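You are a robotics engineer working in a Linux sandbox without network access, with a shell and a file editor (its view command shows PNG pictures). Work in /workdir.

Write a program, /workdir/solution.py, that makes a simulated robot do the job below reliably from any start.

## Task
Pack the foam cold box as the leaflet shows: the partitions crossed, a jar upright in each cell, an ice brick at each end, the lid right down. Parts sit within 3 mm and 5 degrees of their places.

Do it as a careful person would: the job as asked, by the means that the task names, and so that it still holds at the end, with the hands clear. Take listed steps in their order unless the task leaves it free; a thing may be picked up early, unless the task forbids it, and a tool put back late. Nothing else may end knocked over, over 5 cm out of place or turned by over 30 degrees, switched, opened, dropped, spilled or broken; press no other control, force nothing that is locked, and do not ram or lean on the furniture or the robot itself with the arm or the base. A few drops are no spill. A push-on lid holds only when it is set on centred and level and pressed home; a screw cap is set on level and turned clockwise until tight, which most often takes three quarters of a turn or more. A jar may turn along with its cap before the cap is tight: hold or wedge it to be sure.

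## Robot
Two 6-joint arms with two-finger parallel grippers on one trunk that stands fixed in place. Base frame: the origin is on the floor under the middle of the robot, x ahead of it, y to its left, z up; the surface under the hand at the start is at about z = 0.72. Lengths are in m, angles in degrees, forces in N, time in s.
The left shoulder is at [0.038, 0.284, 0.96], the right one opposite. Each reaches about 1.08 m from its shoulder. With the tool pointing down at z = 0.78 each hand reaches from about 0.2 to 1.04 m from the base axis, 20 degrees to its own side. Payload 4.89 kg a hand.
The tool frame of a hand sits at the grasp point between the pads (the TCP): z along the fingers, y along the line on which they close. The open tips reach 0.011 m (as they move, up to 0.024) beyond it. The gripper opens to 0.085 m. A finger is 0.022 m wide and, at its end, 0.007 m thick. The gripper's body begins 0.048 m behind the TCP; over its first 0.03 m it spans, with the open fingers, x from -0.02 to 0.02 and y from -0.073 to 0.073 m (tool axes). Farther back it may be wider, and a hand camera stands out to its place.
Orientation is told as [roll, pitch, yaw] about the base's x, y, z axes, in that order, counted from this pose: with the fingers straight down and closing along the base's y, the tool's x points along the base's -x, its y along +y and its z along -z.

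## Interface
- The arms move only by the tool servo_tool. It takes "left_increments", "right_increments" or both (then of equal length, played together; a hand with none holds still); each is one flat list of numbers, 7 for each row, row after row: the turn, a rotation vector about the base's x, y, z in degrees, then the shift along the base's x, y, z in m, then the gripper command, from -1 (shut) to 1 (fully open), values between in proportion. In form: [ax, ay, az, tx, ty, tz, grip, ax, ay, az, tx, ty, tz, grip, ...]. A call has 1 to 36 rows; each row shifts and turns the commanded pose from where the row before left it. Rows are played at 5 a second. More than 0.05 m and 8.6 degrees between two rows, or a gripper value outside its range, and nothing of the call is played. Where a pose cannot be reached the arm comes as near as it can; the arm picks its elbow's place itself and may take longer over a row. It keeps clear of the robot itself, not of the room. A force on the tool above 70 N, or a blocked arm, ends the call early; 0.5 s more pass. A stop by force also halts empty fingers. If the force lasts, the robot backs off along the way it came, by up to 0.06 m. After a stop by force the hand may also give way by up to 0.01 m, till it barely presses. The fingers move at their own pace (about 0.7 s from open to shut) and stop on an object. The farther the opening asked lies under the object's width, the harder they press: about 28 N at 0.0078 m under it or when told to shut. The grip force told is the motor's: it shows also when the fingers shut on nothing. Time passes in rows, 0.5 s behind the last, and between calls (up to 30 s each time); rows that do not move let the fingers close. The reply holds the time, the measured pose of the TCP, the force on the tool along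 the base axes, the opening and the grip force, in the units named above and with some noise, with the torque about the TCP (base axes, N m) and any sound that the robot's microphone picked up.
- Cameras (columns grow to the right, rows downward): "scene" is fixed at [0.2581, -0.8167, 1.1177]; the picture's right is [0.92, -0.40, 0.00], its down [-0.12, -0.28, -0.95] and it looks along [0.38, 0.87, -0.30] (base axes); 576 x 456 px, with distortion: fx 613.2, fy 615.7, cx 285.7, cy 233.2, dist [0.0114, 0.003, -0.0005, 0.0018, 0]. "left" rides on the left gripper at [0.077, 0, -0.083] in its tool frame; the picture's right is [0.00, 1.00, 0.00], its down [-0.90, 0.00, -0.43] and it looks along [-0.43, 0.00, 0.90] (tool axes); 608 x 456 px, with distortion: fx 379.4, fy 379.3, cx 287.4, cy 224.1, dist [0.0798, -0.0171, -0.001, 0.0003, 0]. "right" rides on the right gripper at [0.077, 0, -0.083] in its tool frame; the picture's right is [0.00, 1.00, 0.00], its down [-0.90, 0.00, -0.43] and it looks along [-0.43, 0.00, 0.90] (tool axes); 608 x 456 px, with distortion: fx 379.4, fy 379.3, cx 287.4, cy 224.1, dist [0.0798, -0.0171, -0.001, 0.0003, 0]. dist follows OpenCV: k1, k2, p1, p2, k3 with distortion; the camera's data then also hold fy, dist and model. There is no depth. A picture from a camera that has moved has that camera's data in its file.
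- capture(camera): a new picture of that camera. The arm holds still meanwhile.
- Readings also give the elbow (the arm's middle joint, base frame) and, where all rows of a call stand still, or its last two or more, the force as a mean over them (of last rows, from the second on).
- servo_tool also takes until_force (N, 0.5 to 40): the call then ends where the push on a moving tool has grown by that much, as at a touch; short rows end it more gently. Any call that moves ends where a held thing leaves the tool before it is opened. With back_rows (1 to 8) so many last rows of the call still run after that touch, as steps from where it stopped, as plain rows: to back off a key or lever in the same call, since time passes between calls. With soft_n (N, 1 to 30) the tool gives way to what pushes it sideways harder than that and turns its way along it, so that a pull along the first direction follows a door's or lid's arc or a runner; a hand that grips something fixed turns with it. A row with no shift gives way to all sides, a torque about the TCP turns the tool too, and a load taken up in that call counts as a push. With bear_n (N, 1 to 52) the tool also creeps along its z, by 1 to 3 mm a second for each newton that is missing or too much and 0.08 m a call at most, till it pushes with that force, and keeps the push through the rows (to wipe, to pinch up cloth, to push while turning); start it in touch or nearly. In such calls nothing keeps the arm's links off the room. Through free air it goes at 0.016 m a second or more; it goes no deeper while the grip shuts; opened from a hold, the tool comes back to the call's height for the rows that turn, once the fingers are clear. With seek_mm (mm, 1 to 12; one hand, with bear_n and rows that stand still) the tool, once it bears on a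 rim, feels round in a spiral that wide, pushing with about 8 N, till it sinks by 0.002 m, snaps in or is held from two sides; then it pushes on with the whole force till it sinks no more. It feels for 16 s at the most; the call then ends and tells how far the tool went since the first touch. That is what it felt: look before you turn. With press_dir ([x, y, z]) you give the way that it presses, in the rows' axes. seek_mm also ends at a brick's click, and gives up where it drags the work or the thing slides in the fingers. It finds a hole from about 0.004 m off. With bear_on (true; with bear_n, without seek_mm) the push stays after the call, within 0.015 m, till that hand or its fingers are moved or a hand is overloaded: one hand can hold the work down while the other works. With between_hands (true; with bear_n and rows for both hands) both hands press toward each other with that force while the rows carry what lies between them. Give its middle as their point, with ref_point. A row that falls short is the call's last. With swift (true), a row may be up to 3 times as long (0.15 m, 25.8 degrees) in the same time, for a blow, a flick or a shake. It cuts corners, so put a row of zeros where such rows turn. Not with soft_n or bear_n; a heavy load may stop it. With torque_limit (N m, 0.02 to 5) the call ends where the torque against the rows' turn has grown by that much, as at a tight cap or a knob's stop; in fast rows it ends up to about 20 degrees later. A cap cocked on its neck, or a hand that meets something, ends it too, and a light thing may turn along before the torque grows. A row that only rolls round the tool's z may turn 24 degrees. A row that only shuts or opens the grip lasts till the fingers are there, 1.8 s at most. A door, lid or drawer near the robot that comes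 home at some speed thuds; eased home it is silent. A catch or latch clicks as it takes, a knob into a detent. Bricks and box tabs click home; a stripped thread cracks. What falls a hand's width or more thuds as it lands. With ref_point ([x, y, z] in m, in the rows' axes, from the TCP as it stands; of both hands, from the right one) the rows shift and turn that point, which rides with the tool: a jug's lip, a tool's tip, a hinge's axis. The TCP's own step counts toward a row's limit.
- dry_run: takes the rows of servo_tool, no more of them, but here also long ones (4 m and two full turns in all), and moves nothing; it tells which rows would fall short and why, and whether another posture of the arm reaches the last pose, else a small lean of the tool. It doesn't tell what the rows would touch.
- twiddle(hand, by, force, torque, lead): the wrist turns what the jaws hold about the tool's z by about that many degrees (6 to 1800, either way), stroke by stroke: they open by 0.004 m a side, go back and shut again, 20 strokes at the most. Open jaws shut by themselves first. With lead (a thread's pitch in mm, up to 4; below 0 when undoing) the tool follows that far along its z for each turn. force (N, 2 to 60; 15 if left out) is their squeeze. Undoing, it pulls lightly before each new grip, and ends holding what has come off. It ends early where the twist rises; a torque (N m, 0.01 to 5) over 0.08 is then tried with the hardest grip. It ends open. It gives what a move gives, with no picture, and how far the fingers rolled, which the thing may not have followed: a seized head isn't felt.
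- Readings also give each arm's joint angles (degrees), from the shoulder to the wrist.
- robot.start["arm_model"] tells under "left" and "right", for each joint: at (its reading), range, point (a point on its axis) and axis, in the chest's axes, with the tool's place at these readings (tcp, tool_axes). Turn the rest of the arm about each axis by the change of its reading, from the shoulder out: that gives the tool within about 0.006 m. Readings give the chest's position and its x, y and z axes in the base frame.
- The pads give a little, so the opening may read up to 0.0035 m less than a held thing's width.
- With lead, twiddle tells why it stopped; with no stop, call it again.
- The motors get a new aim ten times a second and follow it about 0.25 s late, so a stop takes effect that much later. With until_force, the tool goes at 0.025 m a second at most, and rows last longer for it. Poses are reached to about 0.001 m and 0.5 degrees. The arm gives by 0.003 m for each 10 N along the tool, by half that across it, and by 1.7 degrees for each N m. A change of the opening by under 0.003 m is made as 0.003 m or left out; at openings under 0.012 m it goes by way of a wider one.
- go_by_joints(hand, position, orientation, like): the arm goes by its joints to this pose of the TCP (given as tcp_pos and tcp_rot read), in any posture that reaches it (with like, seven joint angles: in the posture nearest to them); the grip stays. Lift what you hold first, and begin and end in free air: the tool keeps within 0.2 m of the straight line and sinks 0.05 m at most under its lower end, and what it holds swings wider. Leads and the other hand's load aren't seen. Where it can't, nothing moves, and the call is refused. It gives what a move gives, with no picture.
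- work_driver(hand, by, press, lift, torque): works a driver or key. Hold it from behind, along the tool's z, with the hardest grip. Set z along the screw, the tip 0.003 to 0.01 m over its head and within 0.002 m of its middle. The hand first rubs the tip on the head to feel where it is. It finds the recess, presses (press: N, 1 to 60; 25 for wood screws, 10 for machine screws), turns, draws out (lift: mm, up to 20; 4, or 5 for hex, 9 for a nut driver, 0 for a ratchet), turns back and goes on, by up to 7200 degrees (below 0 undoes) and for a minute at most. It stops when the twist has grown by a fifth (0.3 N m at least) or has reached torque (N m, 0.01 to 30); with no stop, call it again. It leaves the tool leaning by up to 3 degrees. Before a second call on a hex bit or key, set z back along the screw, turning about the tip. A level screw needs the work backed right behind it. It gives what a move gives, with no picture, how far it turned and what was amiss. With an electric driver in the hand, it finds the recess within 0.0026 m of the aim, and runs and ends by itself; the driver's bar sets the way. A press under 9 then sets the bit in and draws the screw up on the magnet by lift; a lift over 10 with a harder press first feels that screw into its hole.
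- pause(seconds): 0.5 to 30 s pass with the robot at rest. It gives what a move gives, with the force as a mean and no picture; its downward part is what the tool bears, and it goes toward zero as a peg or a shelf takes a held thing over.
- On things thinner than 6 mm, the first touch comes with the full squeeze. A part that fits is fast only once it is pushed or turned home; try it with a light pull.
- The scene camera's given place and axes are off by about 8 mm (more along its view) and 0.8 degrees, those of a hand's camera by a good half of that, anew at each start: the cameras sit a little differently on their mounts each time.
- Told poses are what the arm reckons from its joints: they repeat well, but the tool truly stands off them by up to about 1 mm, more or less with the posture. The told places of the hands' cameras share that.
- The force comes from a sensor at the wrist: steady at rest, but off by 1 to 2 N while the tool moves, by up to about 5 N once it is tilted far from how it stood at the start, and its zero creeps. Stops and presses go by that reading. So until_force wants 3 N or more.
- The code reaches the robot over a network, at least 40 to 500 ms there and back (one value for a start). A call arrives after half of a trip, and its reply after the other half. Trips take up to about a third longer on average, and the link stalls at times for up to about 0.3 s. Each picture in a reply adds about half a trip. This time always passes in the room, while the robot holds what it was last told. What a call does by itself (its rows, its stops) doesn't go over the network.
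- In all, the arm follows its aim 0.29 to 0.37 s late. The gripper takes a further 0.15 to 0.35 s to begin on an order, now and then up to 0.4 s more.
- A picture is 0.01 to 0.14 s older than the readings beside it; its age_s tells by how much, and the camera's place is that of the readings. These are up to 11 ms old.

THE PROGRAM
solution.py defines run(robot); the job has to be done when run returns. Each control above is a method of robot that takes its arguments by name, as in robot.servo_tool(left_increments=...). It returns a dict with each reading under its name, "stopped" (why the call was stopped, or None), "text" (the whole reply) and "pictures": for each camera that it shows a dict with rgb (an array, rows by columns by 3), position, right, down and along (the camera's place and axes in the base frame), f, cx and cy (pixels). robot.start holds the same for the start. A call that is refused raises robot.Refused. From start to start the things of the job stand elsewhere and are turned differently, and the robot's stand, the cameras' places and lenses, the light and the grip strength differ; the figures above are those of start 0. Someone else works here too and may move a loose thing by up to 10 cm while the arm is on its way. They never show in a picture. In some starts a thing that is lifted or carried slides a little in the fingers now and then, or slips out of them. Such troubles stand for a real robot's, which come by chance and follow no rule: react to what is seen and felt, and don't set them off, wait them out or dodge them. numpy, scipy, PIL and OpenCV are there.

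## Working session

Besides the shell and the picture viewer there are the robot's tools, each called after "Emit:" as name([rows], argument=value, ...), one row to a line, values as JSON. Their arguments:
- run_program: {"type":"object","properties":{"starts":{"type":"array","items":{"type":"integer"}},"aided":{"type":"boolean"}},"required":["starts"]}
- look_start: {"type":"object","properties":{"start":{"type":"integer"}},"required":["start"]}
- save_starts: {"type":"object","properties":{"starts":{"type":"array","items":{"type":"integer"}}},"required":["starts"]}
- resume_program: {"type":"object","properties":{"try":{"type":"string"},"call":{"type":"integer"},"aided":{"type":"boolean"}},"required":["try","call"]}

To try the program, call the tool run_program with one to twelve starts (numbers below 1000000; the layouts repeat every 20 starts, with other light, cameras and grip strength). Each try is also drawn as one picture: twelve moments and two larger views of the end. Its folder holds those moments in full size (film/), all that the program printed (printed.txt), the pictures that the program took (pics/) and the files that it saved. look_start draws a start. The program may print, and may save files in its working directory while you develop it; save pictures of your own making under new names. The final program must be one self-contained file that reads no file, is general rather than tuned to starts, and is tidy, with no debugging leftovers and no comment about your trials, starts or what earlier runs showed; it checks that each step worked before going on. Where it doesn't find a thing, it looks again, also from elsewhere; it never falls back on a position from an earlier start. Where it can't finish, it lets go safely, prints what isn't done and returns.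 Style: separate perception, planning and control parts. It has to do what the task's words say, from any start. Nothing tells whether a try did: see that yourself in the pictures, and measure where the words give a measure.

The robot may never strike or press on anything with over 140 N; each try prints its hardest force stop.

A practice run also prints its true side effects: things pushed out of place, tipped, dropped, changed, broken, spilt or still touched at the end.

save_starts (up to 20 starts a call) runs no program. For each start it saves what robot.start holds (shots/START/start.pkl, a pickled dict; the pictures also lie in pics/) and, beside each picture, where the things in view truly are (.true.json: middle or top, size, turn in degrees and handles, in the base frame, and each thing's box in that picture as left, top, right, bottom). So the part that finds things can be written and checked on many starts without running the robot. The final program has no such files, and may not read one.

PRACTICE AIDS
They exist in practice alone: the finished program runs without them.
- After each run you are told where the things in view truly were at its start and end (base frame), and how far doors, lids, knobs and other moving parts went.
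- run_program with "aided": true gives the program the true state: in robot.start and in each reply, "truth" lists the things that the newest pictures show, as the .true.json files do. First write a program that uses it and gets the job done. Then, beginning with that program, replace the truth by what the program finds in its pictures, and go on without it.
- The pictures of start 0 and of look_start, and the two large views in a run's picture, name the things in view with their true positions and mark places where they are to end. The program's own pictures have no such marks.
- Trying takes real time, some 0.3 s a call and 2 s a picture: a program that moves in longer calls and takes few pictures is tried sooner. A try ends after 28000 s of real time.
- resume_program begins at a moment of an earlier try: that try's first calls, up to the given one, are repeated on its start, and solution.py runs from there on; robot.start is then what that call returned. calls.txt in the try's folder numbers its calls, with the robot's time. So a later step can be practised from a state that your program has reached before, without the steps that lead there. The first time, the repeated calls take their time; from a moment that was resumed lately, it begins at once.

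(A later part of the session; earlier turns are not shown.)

Emit:
run_program(starts=[42,44,45,46,47,48,49,50,51,52,53,54], aided=true)

```text
start 42: the program ran to its end; ended at 667 s after 352 calls; force stops 0; side effects: none; picture: runs/020_start42/film.png
truly, at the start (base frame, m): foam cold box middle [0.742, -0.091, 0.755], turned -91.0 degrees; short partition middle [0.629, 0.254, 0.754], turned -91.0 degrees; long partition middle [0.681, 0.253, 0.754], turned -91.0 degrees; crab roe jar middle [0.724, -0.301, 0.76], turned -84.0 degrees; crab roe jar middle [0.733, -0.385, 0.76], turned -84.0 degrees; crab roe jar middle [0.643, -0.31, 0.76], turned -84.0 degrees; crab roe jar middle [0.652, -0.393, 0.76], turned -84.0 degrees; blue ice brick middle [0.834, -0.292, 0.759], turned -84.0 degrees; blue ice brick middle [0.842, -0.371, 0.759], turned -84.0 degrees; foam lid middle [0.807, 0.251, 0.759], turned -91.0 degrees; partition rack middle [0.749, 0.252, 0.732], turned -91.0 degrees; jar tray middle [0.754, -0.34, 0.727], turned -84.0 degrees; red tape gun middle [0.753, -0.536, 0.749], turned 2.0 degrees; new waybill label middle [0.695, -0.665, 0.795], turned -90.0 degrees; label feeder middle [0.721, -0.665, 0.757], turned -90.0 degrees
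truly, at the end (base frame, m): foam cold box middle [0.743, -0.093, 0.755], turned -90.0 degrees; short partition middle [0.743, -0.092, 0.759], turned -180.0 degrees; long partition middle [0.743, -0.092, 0.759], turned -90.0 degrees; crab roe jar middle [0.712, -0.057, 0.77], turned -84.0 degrees; crab roe jar middle [0.713, -0.127, 0.77], turned -84.0 degrees; crab roe jar middle [0.774, -0.057, 0.77], turned -84.0 degrees; crab roe jar middle [0.774, -0.127, 0.77], turned -84.0 degrees; blue ice brick middle [0.744, -0.002, 0.769], turned -89.0 degrees; blue ice brick middle [0.743, -0.183, 0.769], turned -89.0 degrees; foam lid middle [0.741, 0.158, 0.764], turned -90.0 degrees; new waybill label middle [0.695, -0.665, 0.795], turned -90.0 degrees
Setback: the lid slipped out of the fingers.
Setback: the lid slipped out of the fingers.
Setback: the lid slipped out of the fingers.
Setback: the lid slipped out of the fingers.
Setback: the lid slipped out of the fingers.
Not in place: lid.

start 44: the program ran to its end; ended at 973 s after 453 calls; force stops 0; side effects: none; picture: runs/020_start44/film.png
truly, at the start (base frame, m): foam cold box middle [0.757, 0.059, 0.755], turned -83.0 degrees; short partition middle [0.607, 0.387, 0.754], turned -90.0 degrees; long partition middle [0.659, 0.387, 0.754], turned -90.0 degrees; crab roe jar middle [0.712, -0.159, 0.76], turned -83.0 degrees; crab roe jar middle [0.722, -0.242, 0.76], turned -83.0 degrees; crab roe jar middle [0.631, -0.168, 0.76], turned -83.0 degrees; crab roe jar middle [0.64, -0.252, 0.76], turned -83.0 degrees; blue ice brick middle [0.822, -0.148, 0.759], turned -83.0 degrees; blue ice brick middle [0.831, -0.228, 0.759], turned -83.0 degrees; foam lid middle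 [0.821, 0.424, 0.759], turned -37.0 degrees; partition rack middle [0.727, 0.387, 0.732], turned -90.0 degrees; new waybill label middle [0.695, -0.515, 0.795], turned -90.0 degrees; red tape gun middle [0.754, -0.386, 0.749], turned 2.0 degrees; label feeder middle [0.721, -0.515, 0.757], turned -90.0 degrees; jar tray middle [0.742, -0.198, 0.727], turned -83.0 degrees; cold box leaflet middle [1.036, 0.015, 0.853], turned -85.0 degrees
truly, at the end (base frame, m): foam cold box middle [0.756, 0.059, 0.755], turned -83.0 degrees; foam lid middle [0.755, 0.059, 0.812], turned -83.0 degrees; new waybill label middle [0.695, -0.515, 0.795], turned -90.0 degrees; label feeder middle [0.721, -0.515, 0.757], turned -90.0 degrees; partition rack middle [0.726, 0.387, 0.732], turned -90.0 degrees; red tape gun middle [0.754, -0.386, 0.749], turned 2.0 degrees
Setback: the ice brick slipped out of the fingers.
Setback: the lid slipped out of the fingers.
Setback: the lid slipped out of the fingers.
Setback: the lid slipped out of the fingers.
Done: the box is packed and the lid is right down.

start 45: the program ran to its end; ended at 1107 s after 444 calls; force stops 0; side effects: none; picture: runs/020_start45/film.png
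truly, at the start (base frame, m): foam cold box middle [0.74, 0.009, 0.755], turned -122.0 degrees; short partition middle [0.639, 0.331, 0.754], turned -87.0 degrees; long partition middle [0.691, 0.333, 0.754], turned -87.0 degrees; crab roe jar middle [0.697, -0.215, 0.76], turned -87.0 degrees; crab roe jar middle [0.701, -0.299, 0.76], turned -87.0 degrees; crab roe jar middle [0.615, -0.219, 0.76], turned -87.0 degrees; crab roe jar middle [0.619, -0.303, 0.76], turned -87.0 degrees; blue ice brick middle [0.807, -0.212, 0.759], turned -87.0 degrees; blue ice brick middle [0.811, -0.291, 0.759], turned -87.0 degrees; foam lid middle [0.8, 0.374, 0.759], turned -95.0 degrees; new waybill label middle [0.695, -0.565, 0.795], turned -90.0 degrees; red tape gun middle [0.753, -0.436, 0.749], turned 2.0 degrees; jar tray middle [0.724, -0.256, 0.727], turned -87.0 degrees; label feeder middle [0.721, -0.565, 0.757], turned -90.0 degrees
truly, at the end (base frame, m): foam cold box middle [0.742, 0.01, 0.755], turned -122.0 degrees; crab roe jar middle [0.698, -0.004, 0.77], turned 55.0 degrees; crab roe jar middle [0.75, -0.037, 0.77], turned -119.0 degrees; blue ice brick middle [0.694, -0.067, 0.769], turned -122.0 degrees; foam lid middle [0.74, 0.198, 0.801], turned -114.0 degrees; new waybill label middle [0.695, -0.565, 0.795], turned -90.0 degrees; label feeder middle [0.721, -0.565, 0.757], turned -90.0 degrees; red tape gun middle [0.753, -0.436, 0.749], turned 2.0 degrees
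Setback: the jar slipped out of the fingers.
Setback: the ice brick slipped out of the fingers.
Setback: the lid slipped out of the fingers.
Setback: the lid slipped out of the fingers.
Setback: the lid slipped out of the fingers.
Setback: the box is not to be seen.
Setback: the box is not to be seen.
Not in place: lid.

start 46: the program ran to its end; ended at 1514 s after 506 calls; force stops 0; side effects: none; picture: runs/020_start46/film.png
truly, at the start (base frame, m): foam cold box middle [0.7, 0.101, 0.755], turned -90.0 degrees; short partition middle [0.552, 0.43, 0.754], turned -88.0 degrees; long partition middle [0.604, 0.431, 0.754], turned -88.0 degrees; crab roe jar middle [0.696, -0.115, 0.76], turned -89.0 degrees; crab roe jar middle [0.698, -0.199, 0.76], turned -89.0 degrees; crab roe jar middle [0.614, -0.117, 0.76], turned -89.0 degrees; crab roe jar middle [0.616, -0.201, 0.76], turned -89.0 degrees; blue ice brick middle [0.806, -0.114, 0.759], turned -89.0 degrees; blue ice brick middle [0.808, -0.194, 0.759], turned -89.0 degrees; foam lid middle [0.73, 0.435, 0.759], turned -88.0 degrees; jar tray middle [0.722, -0.156, 0.727], turned -89.0 degrees; red tape gun middle [0.703, -0.336, 0.749], turned 2.0 degrees; new waybill label middle [0.645, -0.465, 0.795], turned -90.0 degrees; partition rack middle [0.672, 0.434, 0.732], turned -88.0 degrees; label feeder middle [0.671, -0.465, 0.757], turned -90.0 degrees
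truly, at the end (base frame, m): foam cold box middle [0.7, 0.111, 0.755], turned -93.0 degrees; short partition middle [0.7, 0.11, 0.759], turned 177.0 degrees; long partition middle [0.7, 0.11, 0.759], turned -93.0 degrees; crab roe jar middle [0.73, 0.075, 0.77], turned -91.0 degrees; crab roe jar middle [0.672, 0.148, 0.77], turned -91.0 degrees; crab roe jar middle [0.733, 0.142, 0.77], turned -91.0 degrees; crab roe jar middle [0.651, -0.036, 0.745], turned 87.0 degrees; blue ice brick middle [0.806, -0.114, 0.759], turned -88.0 degrees; blue ice brick middle [0.808, -0.194, 0.759], turned -88.0 degrees; foam lid middle [0.73, 0.435, 0.759], turned -88.0 degrees; new waybill label middle [0.645, -0.465, 0.795], turned -90.0 degrees; label feeder middle [0.671, -0.465, 0.757], turned -90.0 degrees; partition rack middle [0.672, 0.434, 0.732], turned -88.0 degrees; red tape gun middle [0.703, -0.336, 0.749], turned 2.0 degrees
Setback: the jar slipped out of the fingers.
Setback: no jar is to be seen within reach.
Setback: no jar is to be seen within reach.
Not in place: jar, ice brick, ice brick, lid.

start 47: the program ran to its end; ended at 811 s after 427 calls; force stops 0; side effects: none; picture: runs/020_start47/film.png
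truly, at the start (base frame, m): foam cold box middle [0.72, 0.003, 0.755], turned -81.0 degrees; short partition middle [0.622, 0.342, 0.754], turned -92.0 degrees; long partition middle [0.674, 0.34, 0.754], turned -92.0 degrees; crab roe jar middle [0.732, -0.215, 0.76], turned -90.0 degrees; crab roe jar middle [0.731, -0.299, 0.76], turned -90.0 degrees; crab roe jar middle [0.65, -0.215, 0.76], turned -90.0 degrees; crab roe jar middle [0.649, -0.299, 0.76], turned -90.0 degrees; blue ice brick middle [0.842, -0.218, 0.759], turned -90.0 degrees; blue ice brick middle [0.841, -0.298, 0.759], turned -90.0 degrees; foam lid middle [0.8, 0.336, 0.759], turned -92.0 degrees; jar tray middle [0.756, -0.257, 0.727], turned -90.0 degrees; red tape gun middle [0.754, -0.436, 0.749], turned 2.0 degrees; new waybill label middle [0.695, -0.565, 0.795], turned -90.0 degrees; partition rack middle [0.742, 0.338, 0.732], turned -92.0 degrees; label feeder middle [0.721, -0.565, 0.757], turned -90.0 degrees
truly, at the end (base frame, m): foam cold box middle [0.719, 0.003, 0.755], turned -81.0 degrees; foam lid middle [0.72, 0.002, 0.812], turned -81.0 degrees; new waybill label middle [0.695, -0.565, 0.795], turned -90.0 degrees; label feeder middle [0.721, -0.565, 0.757], turned -90.0 degrees; partition rack middle [0.741, 0.338, 0.732], turned -92.0 degrees; red tape gun middle [0.754, -0.436, 0.749], turned 2.0 degrees
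Setback: the jar slipped out of the fingers.
Setback: the fingers met something on the way to the jar.
Setback: the jar slipped out of the fingers.
Setback: the lid slipped out of the fingers.
Setback: the lid slipped out of the fingers.
Setback: the lid slipped out of the fingers.
Done: the box is packed and the lid is right down.

start 48: the program ran to its end; ended at 1106 s after 564 calls; force stops 0; side effects: none; picture: runs/020_start48/film.png
truly, at the start (base frame, m): foam cold box middle [0.723, -0.045, 0.755], turned -89.0 degrees; short partition middle [0.604, 0.292, 0.754], turned -91.0 degrees; long partition middle [0.656, 0.291, 0.754], turned -91.0 degrees; crab roe jar middle [0.662, -0.249, 0.76], turned -94.0 degrees; crab roe jar middle [0.656, -0.333, 0.76], turned -94.0 degrees; crab roe jar middle [0.58, -0.243, 0.76], turned -94.0 degrees; crab roe jar middle [0.575, -0.327, 0.76], turned -94.0 degrees; blue ice brick middle [0.772, -0.258, 0.759], turned -94.0 degrees; blue ice brick middle [0.766, -0.338, 0.759], turned -94.0 degrees; foam lid middle [0.824, 0.327, 0.758], turned 86.0 degrees; new waybill label middle [0.645, -0.615, 0.795], turned -90.0 degrees; red tape gun middle [0.703, -0.486, 0.749], turned 2.0 degrees; label feeder middle [0.671, -0.615, 0.757], turned -90.0 degrees; partition rack middle [0.724, 0.291, 0.732], turned -91.0 degrees; jar tray middle [0.684, -0.292, 0.727], turned -94.0 degrees
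truly, at the end (base frame, m): foam cold box middle [0.718, -0.046, 0.755], turned -89.0 degrees; foam lid middle [0.719, -0.046, 0.812], turned 91.0 degrees; new waybill label middle [0.645, -0.615, 0.795], turned -90.0 degrees; red tape gun middle [0.703, -0.486, 0.749], turned 2.0 degrees; label feeder middle [0.671, -0.615, 0.757], turned -90.0 degrees; jar tray middle [0.684, -0.293, 0.727], turned -94.0 degrees; partition rack middle [0.726, 0.29, 0.732], turned -91.0 degrees
Setback: the jar slipped out of the fingers.
Setback: the fingers met something on the way to the jar.
Setback: the jar slipped out of the fingers.
Setback: the lid slipped out of the fingers.
Setback: the lid slipped out of the fingers.
Setback: the lid slipped out of the fingers.
Setback: the lid is not right down.
Done: the box is packed and the lid is right down.

start 49: the program ran to its end; ended at 1110 s after 512 calls; force stops 0; side effects: none; picture: runs/020_start49/film.png
truly, at the start (base frame, m): foam cold box middle [0.78, 0.05, 0.755], turned -79.0 degrees; short partition middle [0.655, 0.409, 0.754], turned -92.0 degrees; long partition middle [0.707, 0.408, 0.754], turned -92.0 degrees; crab roe jar middle [0.716, -0.16, 0.76], turned -89.0 degrees; crab roe jar middle [0.717, -0.244, 0.76], turned -89.0 degrees; crab roe jar middle [0.634, -0.161, 0.76], turned -89.0 degrees; crab roe jar middle [0.635, -0.245, 0.76], turned -89.0 degrees; blue ice brick middle [0.826, -0.161, 0.759], turned -89.0 degrees; blue ice brick middle [0.827, -0.241, 0.759], turned -89.0 degrees; foam lid middle [0.872, 0.418, 0.759], turned -25.0 degrees; new waybill label middle [0.695, -0.515, 0.795], turned -90.0 degrees; red tape gun middle [0.753, -0.386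, 0.749], turned 2.0 degrees; label feeder middle [0.721, -0.515, 0.757], turned -90.0 degrees; jar tray middle [0.742, -0.202, 0.727], turned -89.0 degrees; partition rack middle [0.775, 0.406, 0.732], turned -92.0 degrees
truly, at the end (base frame, m): foam cold box middle [0.781, 0.051, 0.755], turned -78.0 degrees; foam lid middle [0.782, 0.051, 0.812], turned -78.0 degrees; new waybill label middle [0.695, -0.515, 0.795], turned -90.0 degrees; label feeder middle [0.721, -0.515, 0.757], turned -90.0 degrees; red tape gun middle [0.753, -0.386, 0.749], turned 2.0 degrees
Setback: the ice brick slipped out of the fingers.
Setback: the ice brick slipped out of the fingers.
Setback: the lid slipped out of the fingers.
Setback: the lid slipped out of the fingers.
Setback: the lid slipped out of the fingers.
Done: the box is packed and the lid is right down.

start 50: the program ran to its end; ended at 1042 s after 541 calls; force stops 0; side effects: none; picture: runs/020_start50/film.png
truly, at the start (base frame, m): foam cold box middle [0.682, -0.05, 0.755], turned -99.0 degrees; short partition middle [0.579, 0.307, 0.754], turned -90.0 degrees; long partition middle [0.631, 0.307, 0.754], turned -90.0 degrees; crab roe jar middle [0.678, -0.256, 0.76], turned -88.0 degrees; crab roe jar middle [0.681, -0.34, 0.76], turned -88.0 degrees; crab roe jar middle [0.597, -0.259, 0.76], turned -88.0 degrees; crab roe jar middle [0.599, -0.343, 0.76], turned -88.0 degrees; blue ice brick middle [0.788, -0.255, 0.759], turned -88.0 degrees; blue ice brick middle [0.791, -0.335, 0.759], turned -88.0 degrees; foam lid middle [0.757, 0.308, 0.759], turned -90.0 degrees; jar tray middle [0.705, -0.297, 0.727], turned -88.0 degrees; red tape gun middle [0.704, -0.486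, 0.749], turned 2.0 degrees; new waybill label middle [0.645, -0.615, 0.795], turned -90.0 degrees; label feeder middle [0.671, -0.615, 0.757], turned -90.0 degrees
truly, at the end (base frame, m): foam cold box middle [0.69, -0.053, 0.755], turned -101.0 degrees; foam lid middle [0.689, -0.053, 0.812], turned -101.0 degrees; new waybill label middle [0.645, -0.615, 0.795], turned -90.0 degrees; red tape gun middle [0.704, -0.486, 0.749], turned 2.0 degrees; label feeder middle [0.671, -0.615, 0.757], turned -90.0 degrees; partition rack middle [0.7, 0.308, 0.732], turned -90.0 degrees; jar tray middle [0.705, -0.297, 0.727], turned -88.0 degrees
Setback: the jar slipped out of the fingers.
Setback: the jar slipped out of the fingers.
Setback: the lid slipped out of the fingers.
Setback: the lid slipped out of the fingers.
Setback: the lid slipped out of the fingers.
Done: the box is packed and the lid is right down.

start 51: the program ran to its end; ended at 983 s after 471 calls; force stops 0; side effects: none; picture: runs/020_start51/film.png
truly, at the start (base frame, m): foam cold box middle [0.735, -0.044, 0.755], turned -87.0 degrees; short partition middle [0.57, 0.312, 0.754], turned -94.0 degrees; long partition middle [0.622, 0.308, 0.754], turned -94.0 degrees; crab roe jar middle [0.648, -0.247, 0.76], turned -87.0 degrees; crab roe jar middle [0.652, -0.331, 0.76], turned -87.0 degrees; crab roe jar middle [0.566, -0.251, 0.76], turned -87.0 degrees; crab roe jar middle [0.57, -0.335, 0.76], turned -87.0 degrees; blue ice brick middle [0.758, -0.244, 0.759], turned -87.0 degrees; blue ice brick middle [0.762, -0.324, 0.759], turned -87.0 degrees; foam lid middle [0.783, 0.288, 0.759], turned 89.0 degrees; new waybill label middle [0.645,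 -0.615, 0.795], turned -90.0 degrees; red tape gun middle [0.704, -0.486, 0.749], turned 2.0 degrees; partition rack middle [0.689, 0.303, 0.732], turned -94.0 degrees; label feeder middle [0.671, -0.615, 0.757], turned -90.0 degrees; jar tray middle [0.675, -0.288, 0.727], turned -87.0 degrees
truly, at the end (base frame, m): foam cold box middle [0.733, -0.044, 0.755], turned -88.0 degrees; foam lid middle [0.733, -0.044, 0.812], turned 92.0 degrees; new waybill label middle [0.645, -0.615, 0.795], turned -90.0 degrees; red tape gun middle [0.704, -0.486, 0.749], turned 2.0 degrees; label feeder middle [0.671, -0.615, 0.757], turned -90.0 degrees; jar tray middle [0.675, -0.288, 0.727], turned -87.0 degrees; partition rack middle [0.69, 0.303, 0.732], turned -94.0 degrees
Setback: the jar slipped out of the fingers.
Setback: the jar slipped out of the fingers.
Setback: the lid slipped out of the fingers.
Setback: the lid slipped out of the fingers.
Setback: the lid slipped out of the fingers.
Done: the box is packed and the lid is right down.

start 52: the program ran to its end; ended at 1189 s after 544 calls; force stops 0; side effects: none; picture: runs/020_start52/film.png
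truly, at the start (base frame, m): foam cold box middle [0.691, -0.044, 0.755], turned -90.0 degrees; short partition middle [0.615, 0.297, 0.754], turned -88.0 degrees; long partition middle [0.667, 0.299, 0.754], turned -88.0 degrees; crab roe jar middle [0.693, -0.245, 0.76], turned -96.0 degrees; crab roe jar middle [0.685, -0.329, 0.76], turned -96.0 degrees; crab roe jar middle [0.612, -0.237, 0.76], turned -96.0 degrees; crab roe jar middle [0.603, -0.321, 0.76], turned -96.0 degrees; blue ice brick middle [0.802, -0.259, 0.759], turned -96.0 degrees; blue ice brick middle [0.794, -0.338, 0.759], turned -96.0 degrees; foam lid middle [0.793, 0.304, 0.759], turned -88.0 degrees; jar tray middle [0.714, -0.29, 0.727], turned -96.0 degrees; red tape gun middle [0.703, -0.486, 0.749], turned 2.0 degrees; partition rack middle [0.735, 0.302, 0.732], turned -88.0 degrees; new waybill label middle [0.645, -0.615, 0.795], turned -90.0 degrees; label feeder middle [0.671, -0.615, 0.757], turned -90.0 degrees
truly, at the end (base frame, m): foam cold box middle [0.694, -0.045, 0.755], turned -90.0 degrees; foam lid middle [0.695, -0.046, 0.812], turned -90.0 degrees; new waybill label middle [0.645, -0.615, 0.795], turned -90.0 degrees; red tape gun middle [0.703, -0.486, 0.749], turned 2.0 degrees; label feeder middle [0.671, -0.615, 0.757], turned -90.0 degrees; jar tray middle [0.714, -0.29, 0.727], turned -96.0 degrees; partition rack middle [0.736, 0.302, 0.732], turned -88.0 degrees
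Setback: the ice brick slipped out of the fingers.
Setback: the ice brick slipped out of the fingers.
Setback: the lid slipped out of the fingers.
Setback: the lid slipped out of the fingers.
Setback: the lid slipped out of the fingers.
Done: the box is packed and the lid is right down.

start 53: the program ran to its end; ended at 1983 s after 934 calls; force stops 0; side effects: none; picture: runs/020_start53/film.png
truly, at the start (base frame, m): foam cold box middle [0.706, 0.009, 0.755], turned -83.0 degrees; short partition middle [0.649, 0.348, 0.754], turned -88.0 degrees; long partition middle [0.701, 0.35, 0.754], turned -88.0 degrees; crab roe jar middle [0.739, -0.209, 0.76], turned -84.0 degrees; crab roe jar middle [0.748, -0.293, 0.76], turned -84.0 degrees; crab roe jar middle [0.658, -0.217, 0.76], turned -84.0 degrees; crab roe jar middle [0.666, -0.301, 0.76], turned -84.0 degrees; blue ice brick middle [0.849, -0.2, 0.759], turned -84.0 degrees; blue ice brick middle [0.857, -0.28, 0.759], turned -84.0 degrees; foam lid middle [0.827, 0.355, 0.759], turned -88.0 degrees; partition rack middle [0.769, 0.353, 0.732], turned -88.0 degrees; red tape gun middle [0.753, -0.436, 0.749], turned 2.0 degrees; new waybill label middle [0.695, -0.565, 0.795], turned -90.0 degrees; label feeder middle [0.721, -0.565, 0.757], turned -90.0 degrees; jar tray middle [0.768, -0.248, 0.727], turned -84.0 degrees
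truly, at the end (base frame, m): foam cold box middle [0.697, 0.006, 0.755], turned -82.0 degrees; foam lid middle [0.698, 0.005, 0.812], turned -82.0 degrees; new waybill label middle [0.695, -0.565, 0.795], turned -90.0 degrees; label feeder middle [0.721, -0.565, 0.757], turned -90.0 degrees; red tape gun middle [0.753, -0.436, 0.749], turned 2.0 degrees
Setback: the jar slipped out of the fingers.
Setback: the jar slipped out of the fingers.
Setback: the lid slipped out of the fingers.
Setback: the lid slipped out of the fingers.
Setback: the lid slipped out of the fingers.
Setback: the lid slipped out of the fingers.
Setback: the lid is not right down.
Setback: the lid is not right down.
Done: the box is packed and the lid is right down.

start 54: the program ran to its end; ended at 1021 s after 502 calls; force stops 0; side effects: none; picture: runs/020_start54/film.png
truly, at the start (base frame, m): foam cold box middle [0.662, -0.053, 0.755], turned -90.0 degrees; short partition middle [0.563, 0.3, 0.754], turned -95.0 degrees; long partition middle [0.615, 0.295, 0.754], turned -95.0 degrees; crab roe jar middle [0.682, -0.249, 0.76], turned -93.0 degrees; crab roe jar middle [0.677, -0.333, 0.76], turned -93.0 degrees; crab roe jar middle [0.6, -0.244, 0.76], turned -93.0 degrees; crab roe jar middle [0.595, -0.328, 0.76], turned -93.0 degrees; blue ice brick middle [0.792, -0.257, 0.759], turned -93.0 degrees; blue ice brick middle [0.787, -0.337, 0.759], turned -93.0 degrees; foam lid middle [0.74, 0.283, 0.759], turned -95.0 degrees; red tape gun middle [0.703, -0.486, 0.749], turned 2.0 degrees; jar tray middle [0.705, -0.292, 0.727], turned -93.0 degrees; new waybill label middle [0.645, -0.615, 0.795], turned -90.0 degrees; label feeder middle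 [0.671, -0.615, 0.757], turned -90.0 degrees; partition rack middle [0.683, 0.289, 0.732], turned -95.0 degrees
truly, at the end (base frame, m): foam cold box middle [0.662, -0.052, 0.755], turned -90.0 degrees; foam lid middle [0.663, -0.052, 0.812], turned -90.0 degrees; new waybill label middle [0.645, -0.615, 0.795], turned -90.0 degrees; red tape gun middle [0.703, -0.486, 0.749], turned 2.0 degrees; label feeder middle [0.671, -0.615, 0.757], turned -90.0 degrees; partition rack middle [0.683, 0.289, 0.732], turned -95.0 degrees; jar tray middle [0.704, -0.292, 0.727], turned -93.0 degrees
Setback: the jar slipped out of the fingers.
Setback: the jar slipped out of the fingers.
Setback: the lid slipped out of the fingers.
Setback: the lid slipped out of the fingers.
Setback: the lid slipped out of the fingers.
Setback: the lid slipped out of the fingers.
Setback: the lid is no longer where it was.
Done: the box is packed and the lid is right down.
```

```bash
cd /workdir && python3 summ.py 020 v 2>&1 | head -150; wc -l src/*.py
```

```text
020_start42  | reseats 0 clings 0 []
     164 72 Setback: the lid slipped out of the fingers.
     177 78 Setback-dropper lid 5 17
     179 78 Setback: the lid slipped out of the fingers.
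     192 83 Setback: the lid slipped out of the fingers.
     206 88 Setback: the lid slipped out of the fingers.
     235 99 Setback-dropper lid 3 17
     237 99 Setback: the lid slipped out of the fingers.
020_start44  | reseats 1 clings 0 ['25 0.8424']
     122 58 Setback-dropper ice brick insert/move/play/servo_tool 2 16
     124 58 Setback: the ice brick slipped out of the fingers.
     189 83 Setback-dropper lid 4 18
     191 83 Setback: the lid slipped out of the fingers.
     220 94 Setback-dropper lid 9 18
     222 94 Setback: the lid slipped out of the fingers.
     251 105 Setback-dropper lid 10 18
     253 105 Setback: the lid slipped out of the fingers.
020_start45  | reseats 1 clings 0 []
     90 44 Setback-dropper jar insert/move/play/servo_tool 1 15
     92 44 Setback: the jar slipped out of the fingers.
     176 74 Setback-dropper ice brick insert/move/play/servo_tool 8 14
     178 74 Setback: the ice brick slipped out of the fingers.
     205 84 Setback-dropper lid 9 18
     207 84 Setback: the lid slipped out of the fingers.
     236 95 Setback-dropper lid 3 18
     238 95 Setback: the lid slipped out of the fingers.
     255 104 Setback-dropper lid 2 14
     257 104 Setback: the lid slipped out of the fingers.
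     273 119 Setback: the box is not to be seen.
     289 134 Setback: the box is not to be seen.
020_start46  | reseats 0 clings 0 []
     74 37 Setback-dropper jar insert/move/play/servo_tool 4 15
     76 37 Setback: the jar slipped out of the fingers.
     218 110 Setback: no jar is to be seen within reach.
     321 164 Setback: no jar is to be seen within reach.
020_start47  | reseats 0 clings 0 ['25 0.843']
     57 30 Setback-dropper jar insert/move/play/servo_tool 1 18
     59 30 Setback: the jar slipped out of the fingers.
     67 35 Setback: the fingers met something on the way to the jar.
     126 62 Setback-dropper jar insert/move/play/servo_tool 2 13
     128 62 Setback: the jar slipped out of the fingers.
     193 89 Setback-dropper lid 2 9
     194 89 Setback: the lid slipped out of the fingers.
     211 98 Setback-dropper lid 2 17
     213 98 Setback: the lid slipped out of the fingers.
     243 109 Setback-dropper lid 4 17
     245 109 Setback: the lid slipped out of the fingers.
020_start48  | reseats 4 clings 0 ['25 0.8475', '40 0.8374', '25 0.8433']
     58 31 Setback-dropper jar insert/move/play/servo_tool 1 18
     60 31 Setback: the jar slipped out of the fingers.
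     69 36 Setback: the fingers met something on the way to the jar.
     95 48 Setback-dropper jar take/rise/move/play/servo_tool 4 8
     97 48 Setback: the jar slipped out of the fingers.
     192 90 Setback-dropper lid 2 8
     194 90 Setback: the lid slipped out of the fingers.
     211 99 Setback-dropper lid 4 19
     213 99 Setback: the lid slipped out of the fingers.
     241 110 Setback-dropper lid 4 8
     243 110 Setback: the lid slipped out of the fingers.
     278 120 Setback: the lid is not right down.
020_start49  | reseats 1 clings 0 ['25 0.8423']
     125 58 Setback-dropper ice brick insert/move/play/servo_tool 6 16
     127 58 Setback: the ice brick slipped out of the fingers.
     178 75 Setback-dropper ice brick insert/move/play/servo_tool 4 12
     180 75 Setback: the ice brick slipped out of the fingers.
     260 100 Setback-dropper lid 2 8
     262 100 Setback: the lid slipped out of the fingers.
     278 109 Setback-dropper lid 4 18
     280 109 Setback: the lid slipped out of the fingers.
     307 120 Setback-dropper lid 3 8
     309 120 Setback: the lid slipped out of the fingers.
020_start50  | reseats 5 clings 0 ['25 0.842']
     74 38 Setback-dropper jar insert/move/play/servo_tool 3 15
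     76 38 Setback: the jar slipped out of the fingers.
     101 50 Setback-dropper jar insert/move/play/servo_tool 4 17
     103 50 Setback: the jar slipped out of the fingers.
     188 84 Setback-dropper lid 7 18
     190 84 Setback: the lid slipped out of the fingers.
     219 95 Setback-dropper lid 8 18
     221 95 Setback: the lid slipped out of the fingers.
     295 123 Setback-dropper lid 12 18
     297 123 Setback: the lid slipped out of the fingers.
020_start51  | reseats 1 clings 0 ['25 0.8427']
     77 38 Setback-dropper jar insert/move/play/servo_tool 8 17
     79 38 Setback: the jar slipped out of the fingers.
     106 50 Setback-dropper jar insert/move/play/servo_tool 1 14
     108 50 Setback: the jar slipped out of the fingers.
     207 91 Setback-dropper lid 7 17
     209 91 Setback: the lid slipped out of the fingers.
     253 107 Setback-dropper lid 2 17
     255 107 Setback: the lid slipped out of the fingers.
     274 117 Setback-dropper lid 2 16
     276 117 Setback: the lid slipped out of the fingers.
020_start52  | reseats 3 clings 0 ['25 0.8417']
     125 59 Setback-dropper ice brick insert/move/play/servo_tool 2 19
     127 59 Setback: the ice brick slipped out of the fingers.
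     137 64 Setback-dropper ice brick insert/move/play/servo_tool 3 17
     139 64 Setback: the ice brick slipped out of the fingers.
     231 94 Setback-dropper lid 7 18
     233 94 Setback: the lid slipped out of the fingers.
     293 116 Setback-dropper lid 4 18
     295 116 Setback: the lid slipped out of the fingers.
     338 132 Setback-dropper lid 2 8
     340 132 Setback: the lid slipped out of the fingers.
020_start53  | reseats 13 clings 1 ['8 0.7846', '25 0.8466', '40 -inf', '25 0.847', '40 0.8382', '25 0.8426']
     82 38 Setback-dropper jar insert/move/play/servo_tool 3 15
     84 38 Setback: the jar slipped out of the fingers.
     110 50 Setback-dropper jar insert/move/play/servo_tool 6 17
     112 50 Setback: the jar slipped out of the fingers.
     234 92 Setback-dropper lid 7 18
     236 92 Setback: the lid slipped out of the fingers.
     280 109 Setback-dropper lid 12 18
     282 109 Setback: the lid slipped out of the fingers.
     295 114 Setback: the lid slipped out of the fingers.
     354 137 Setback-dropper lid 4 18
     356 137 Setback: the lid slipped out of the fingers.
     403 149 Setback: the lid is not right down.
     535 189 Setback: the lid is not right down.
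020_start54  | reseats 1 clings 0 ['25 0.8429']
     91 45 Setback-dropper jar insert/move/play/servo_tool 4 16
     93 45 Setback: the jar slipped out of the fingers.
     103 50 Setback-dropper jar insert/move/play/servo_tool 0 13
     105 50 Setback: the jar slipped out of the fingers.
     209 89 Setback-dropper lid 2 17
     211 89 Setback: the lid slipped out of the fingers.
     229 99 Setback-dropper lid 4 15
     231 99 Setback: the lid slipped out of the fingers.
     246 104 Setback: the lid slipped out of the fingers.
     294 120 Setback: the lid slipped out of the fingers.
     305 129 Setback: the lid is no longer where it was.
   85 src/a_geometry.py
  154 src/b_shapes.py
  514 src/c_vision.py
  251 src/d_plan.py
  190 src/e_control.py
  578 src/f_job.py
 1772 total
```

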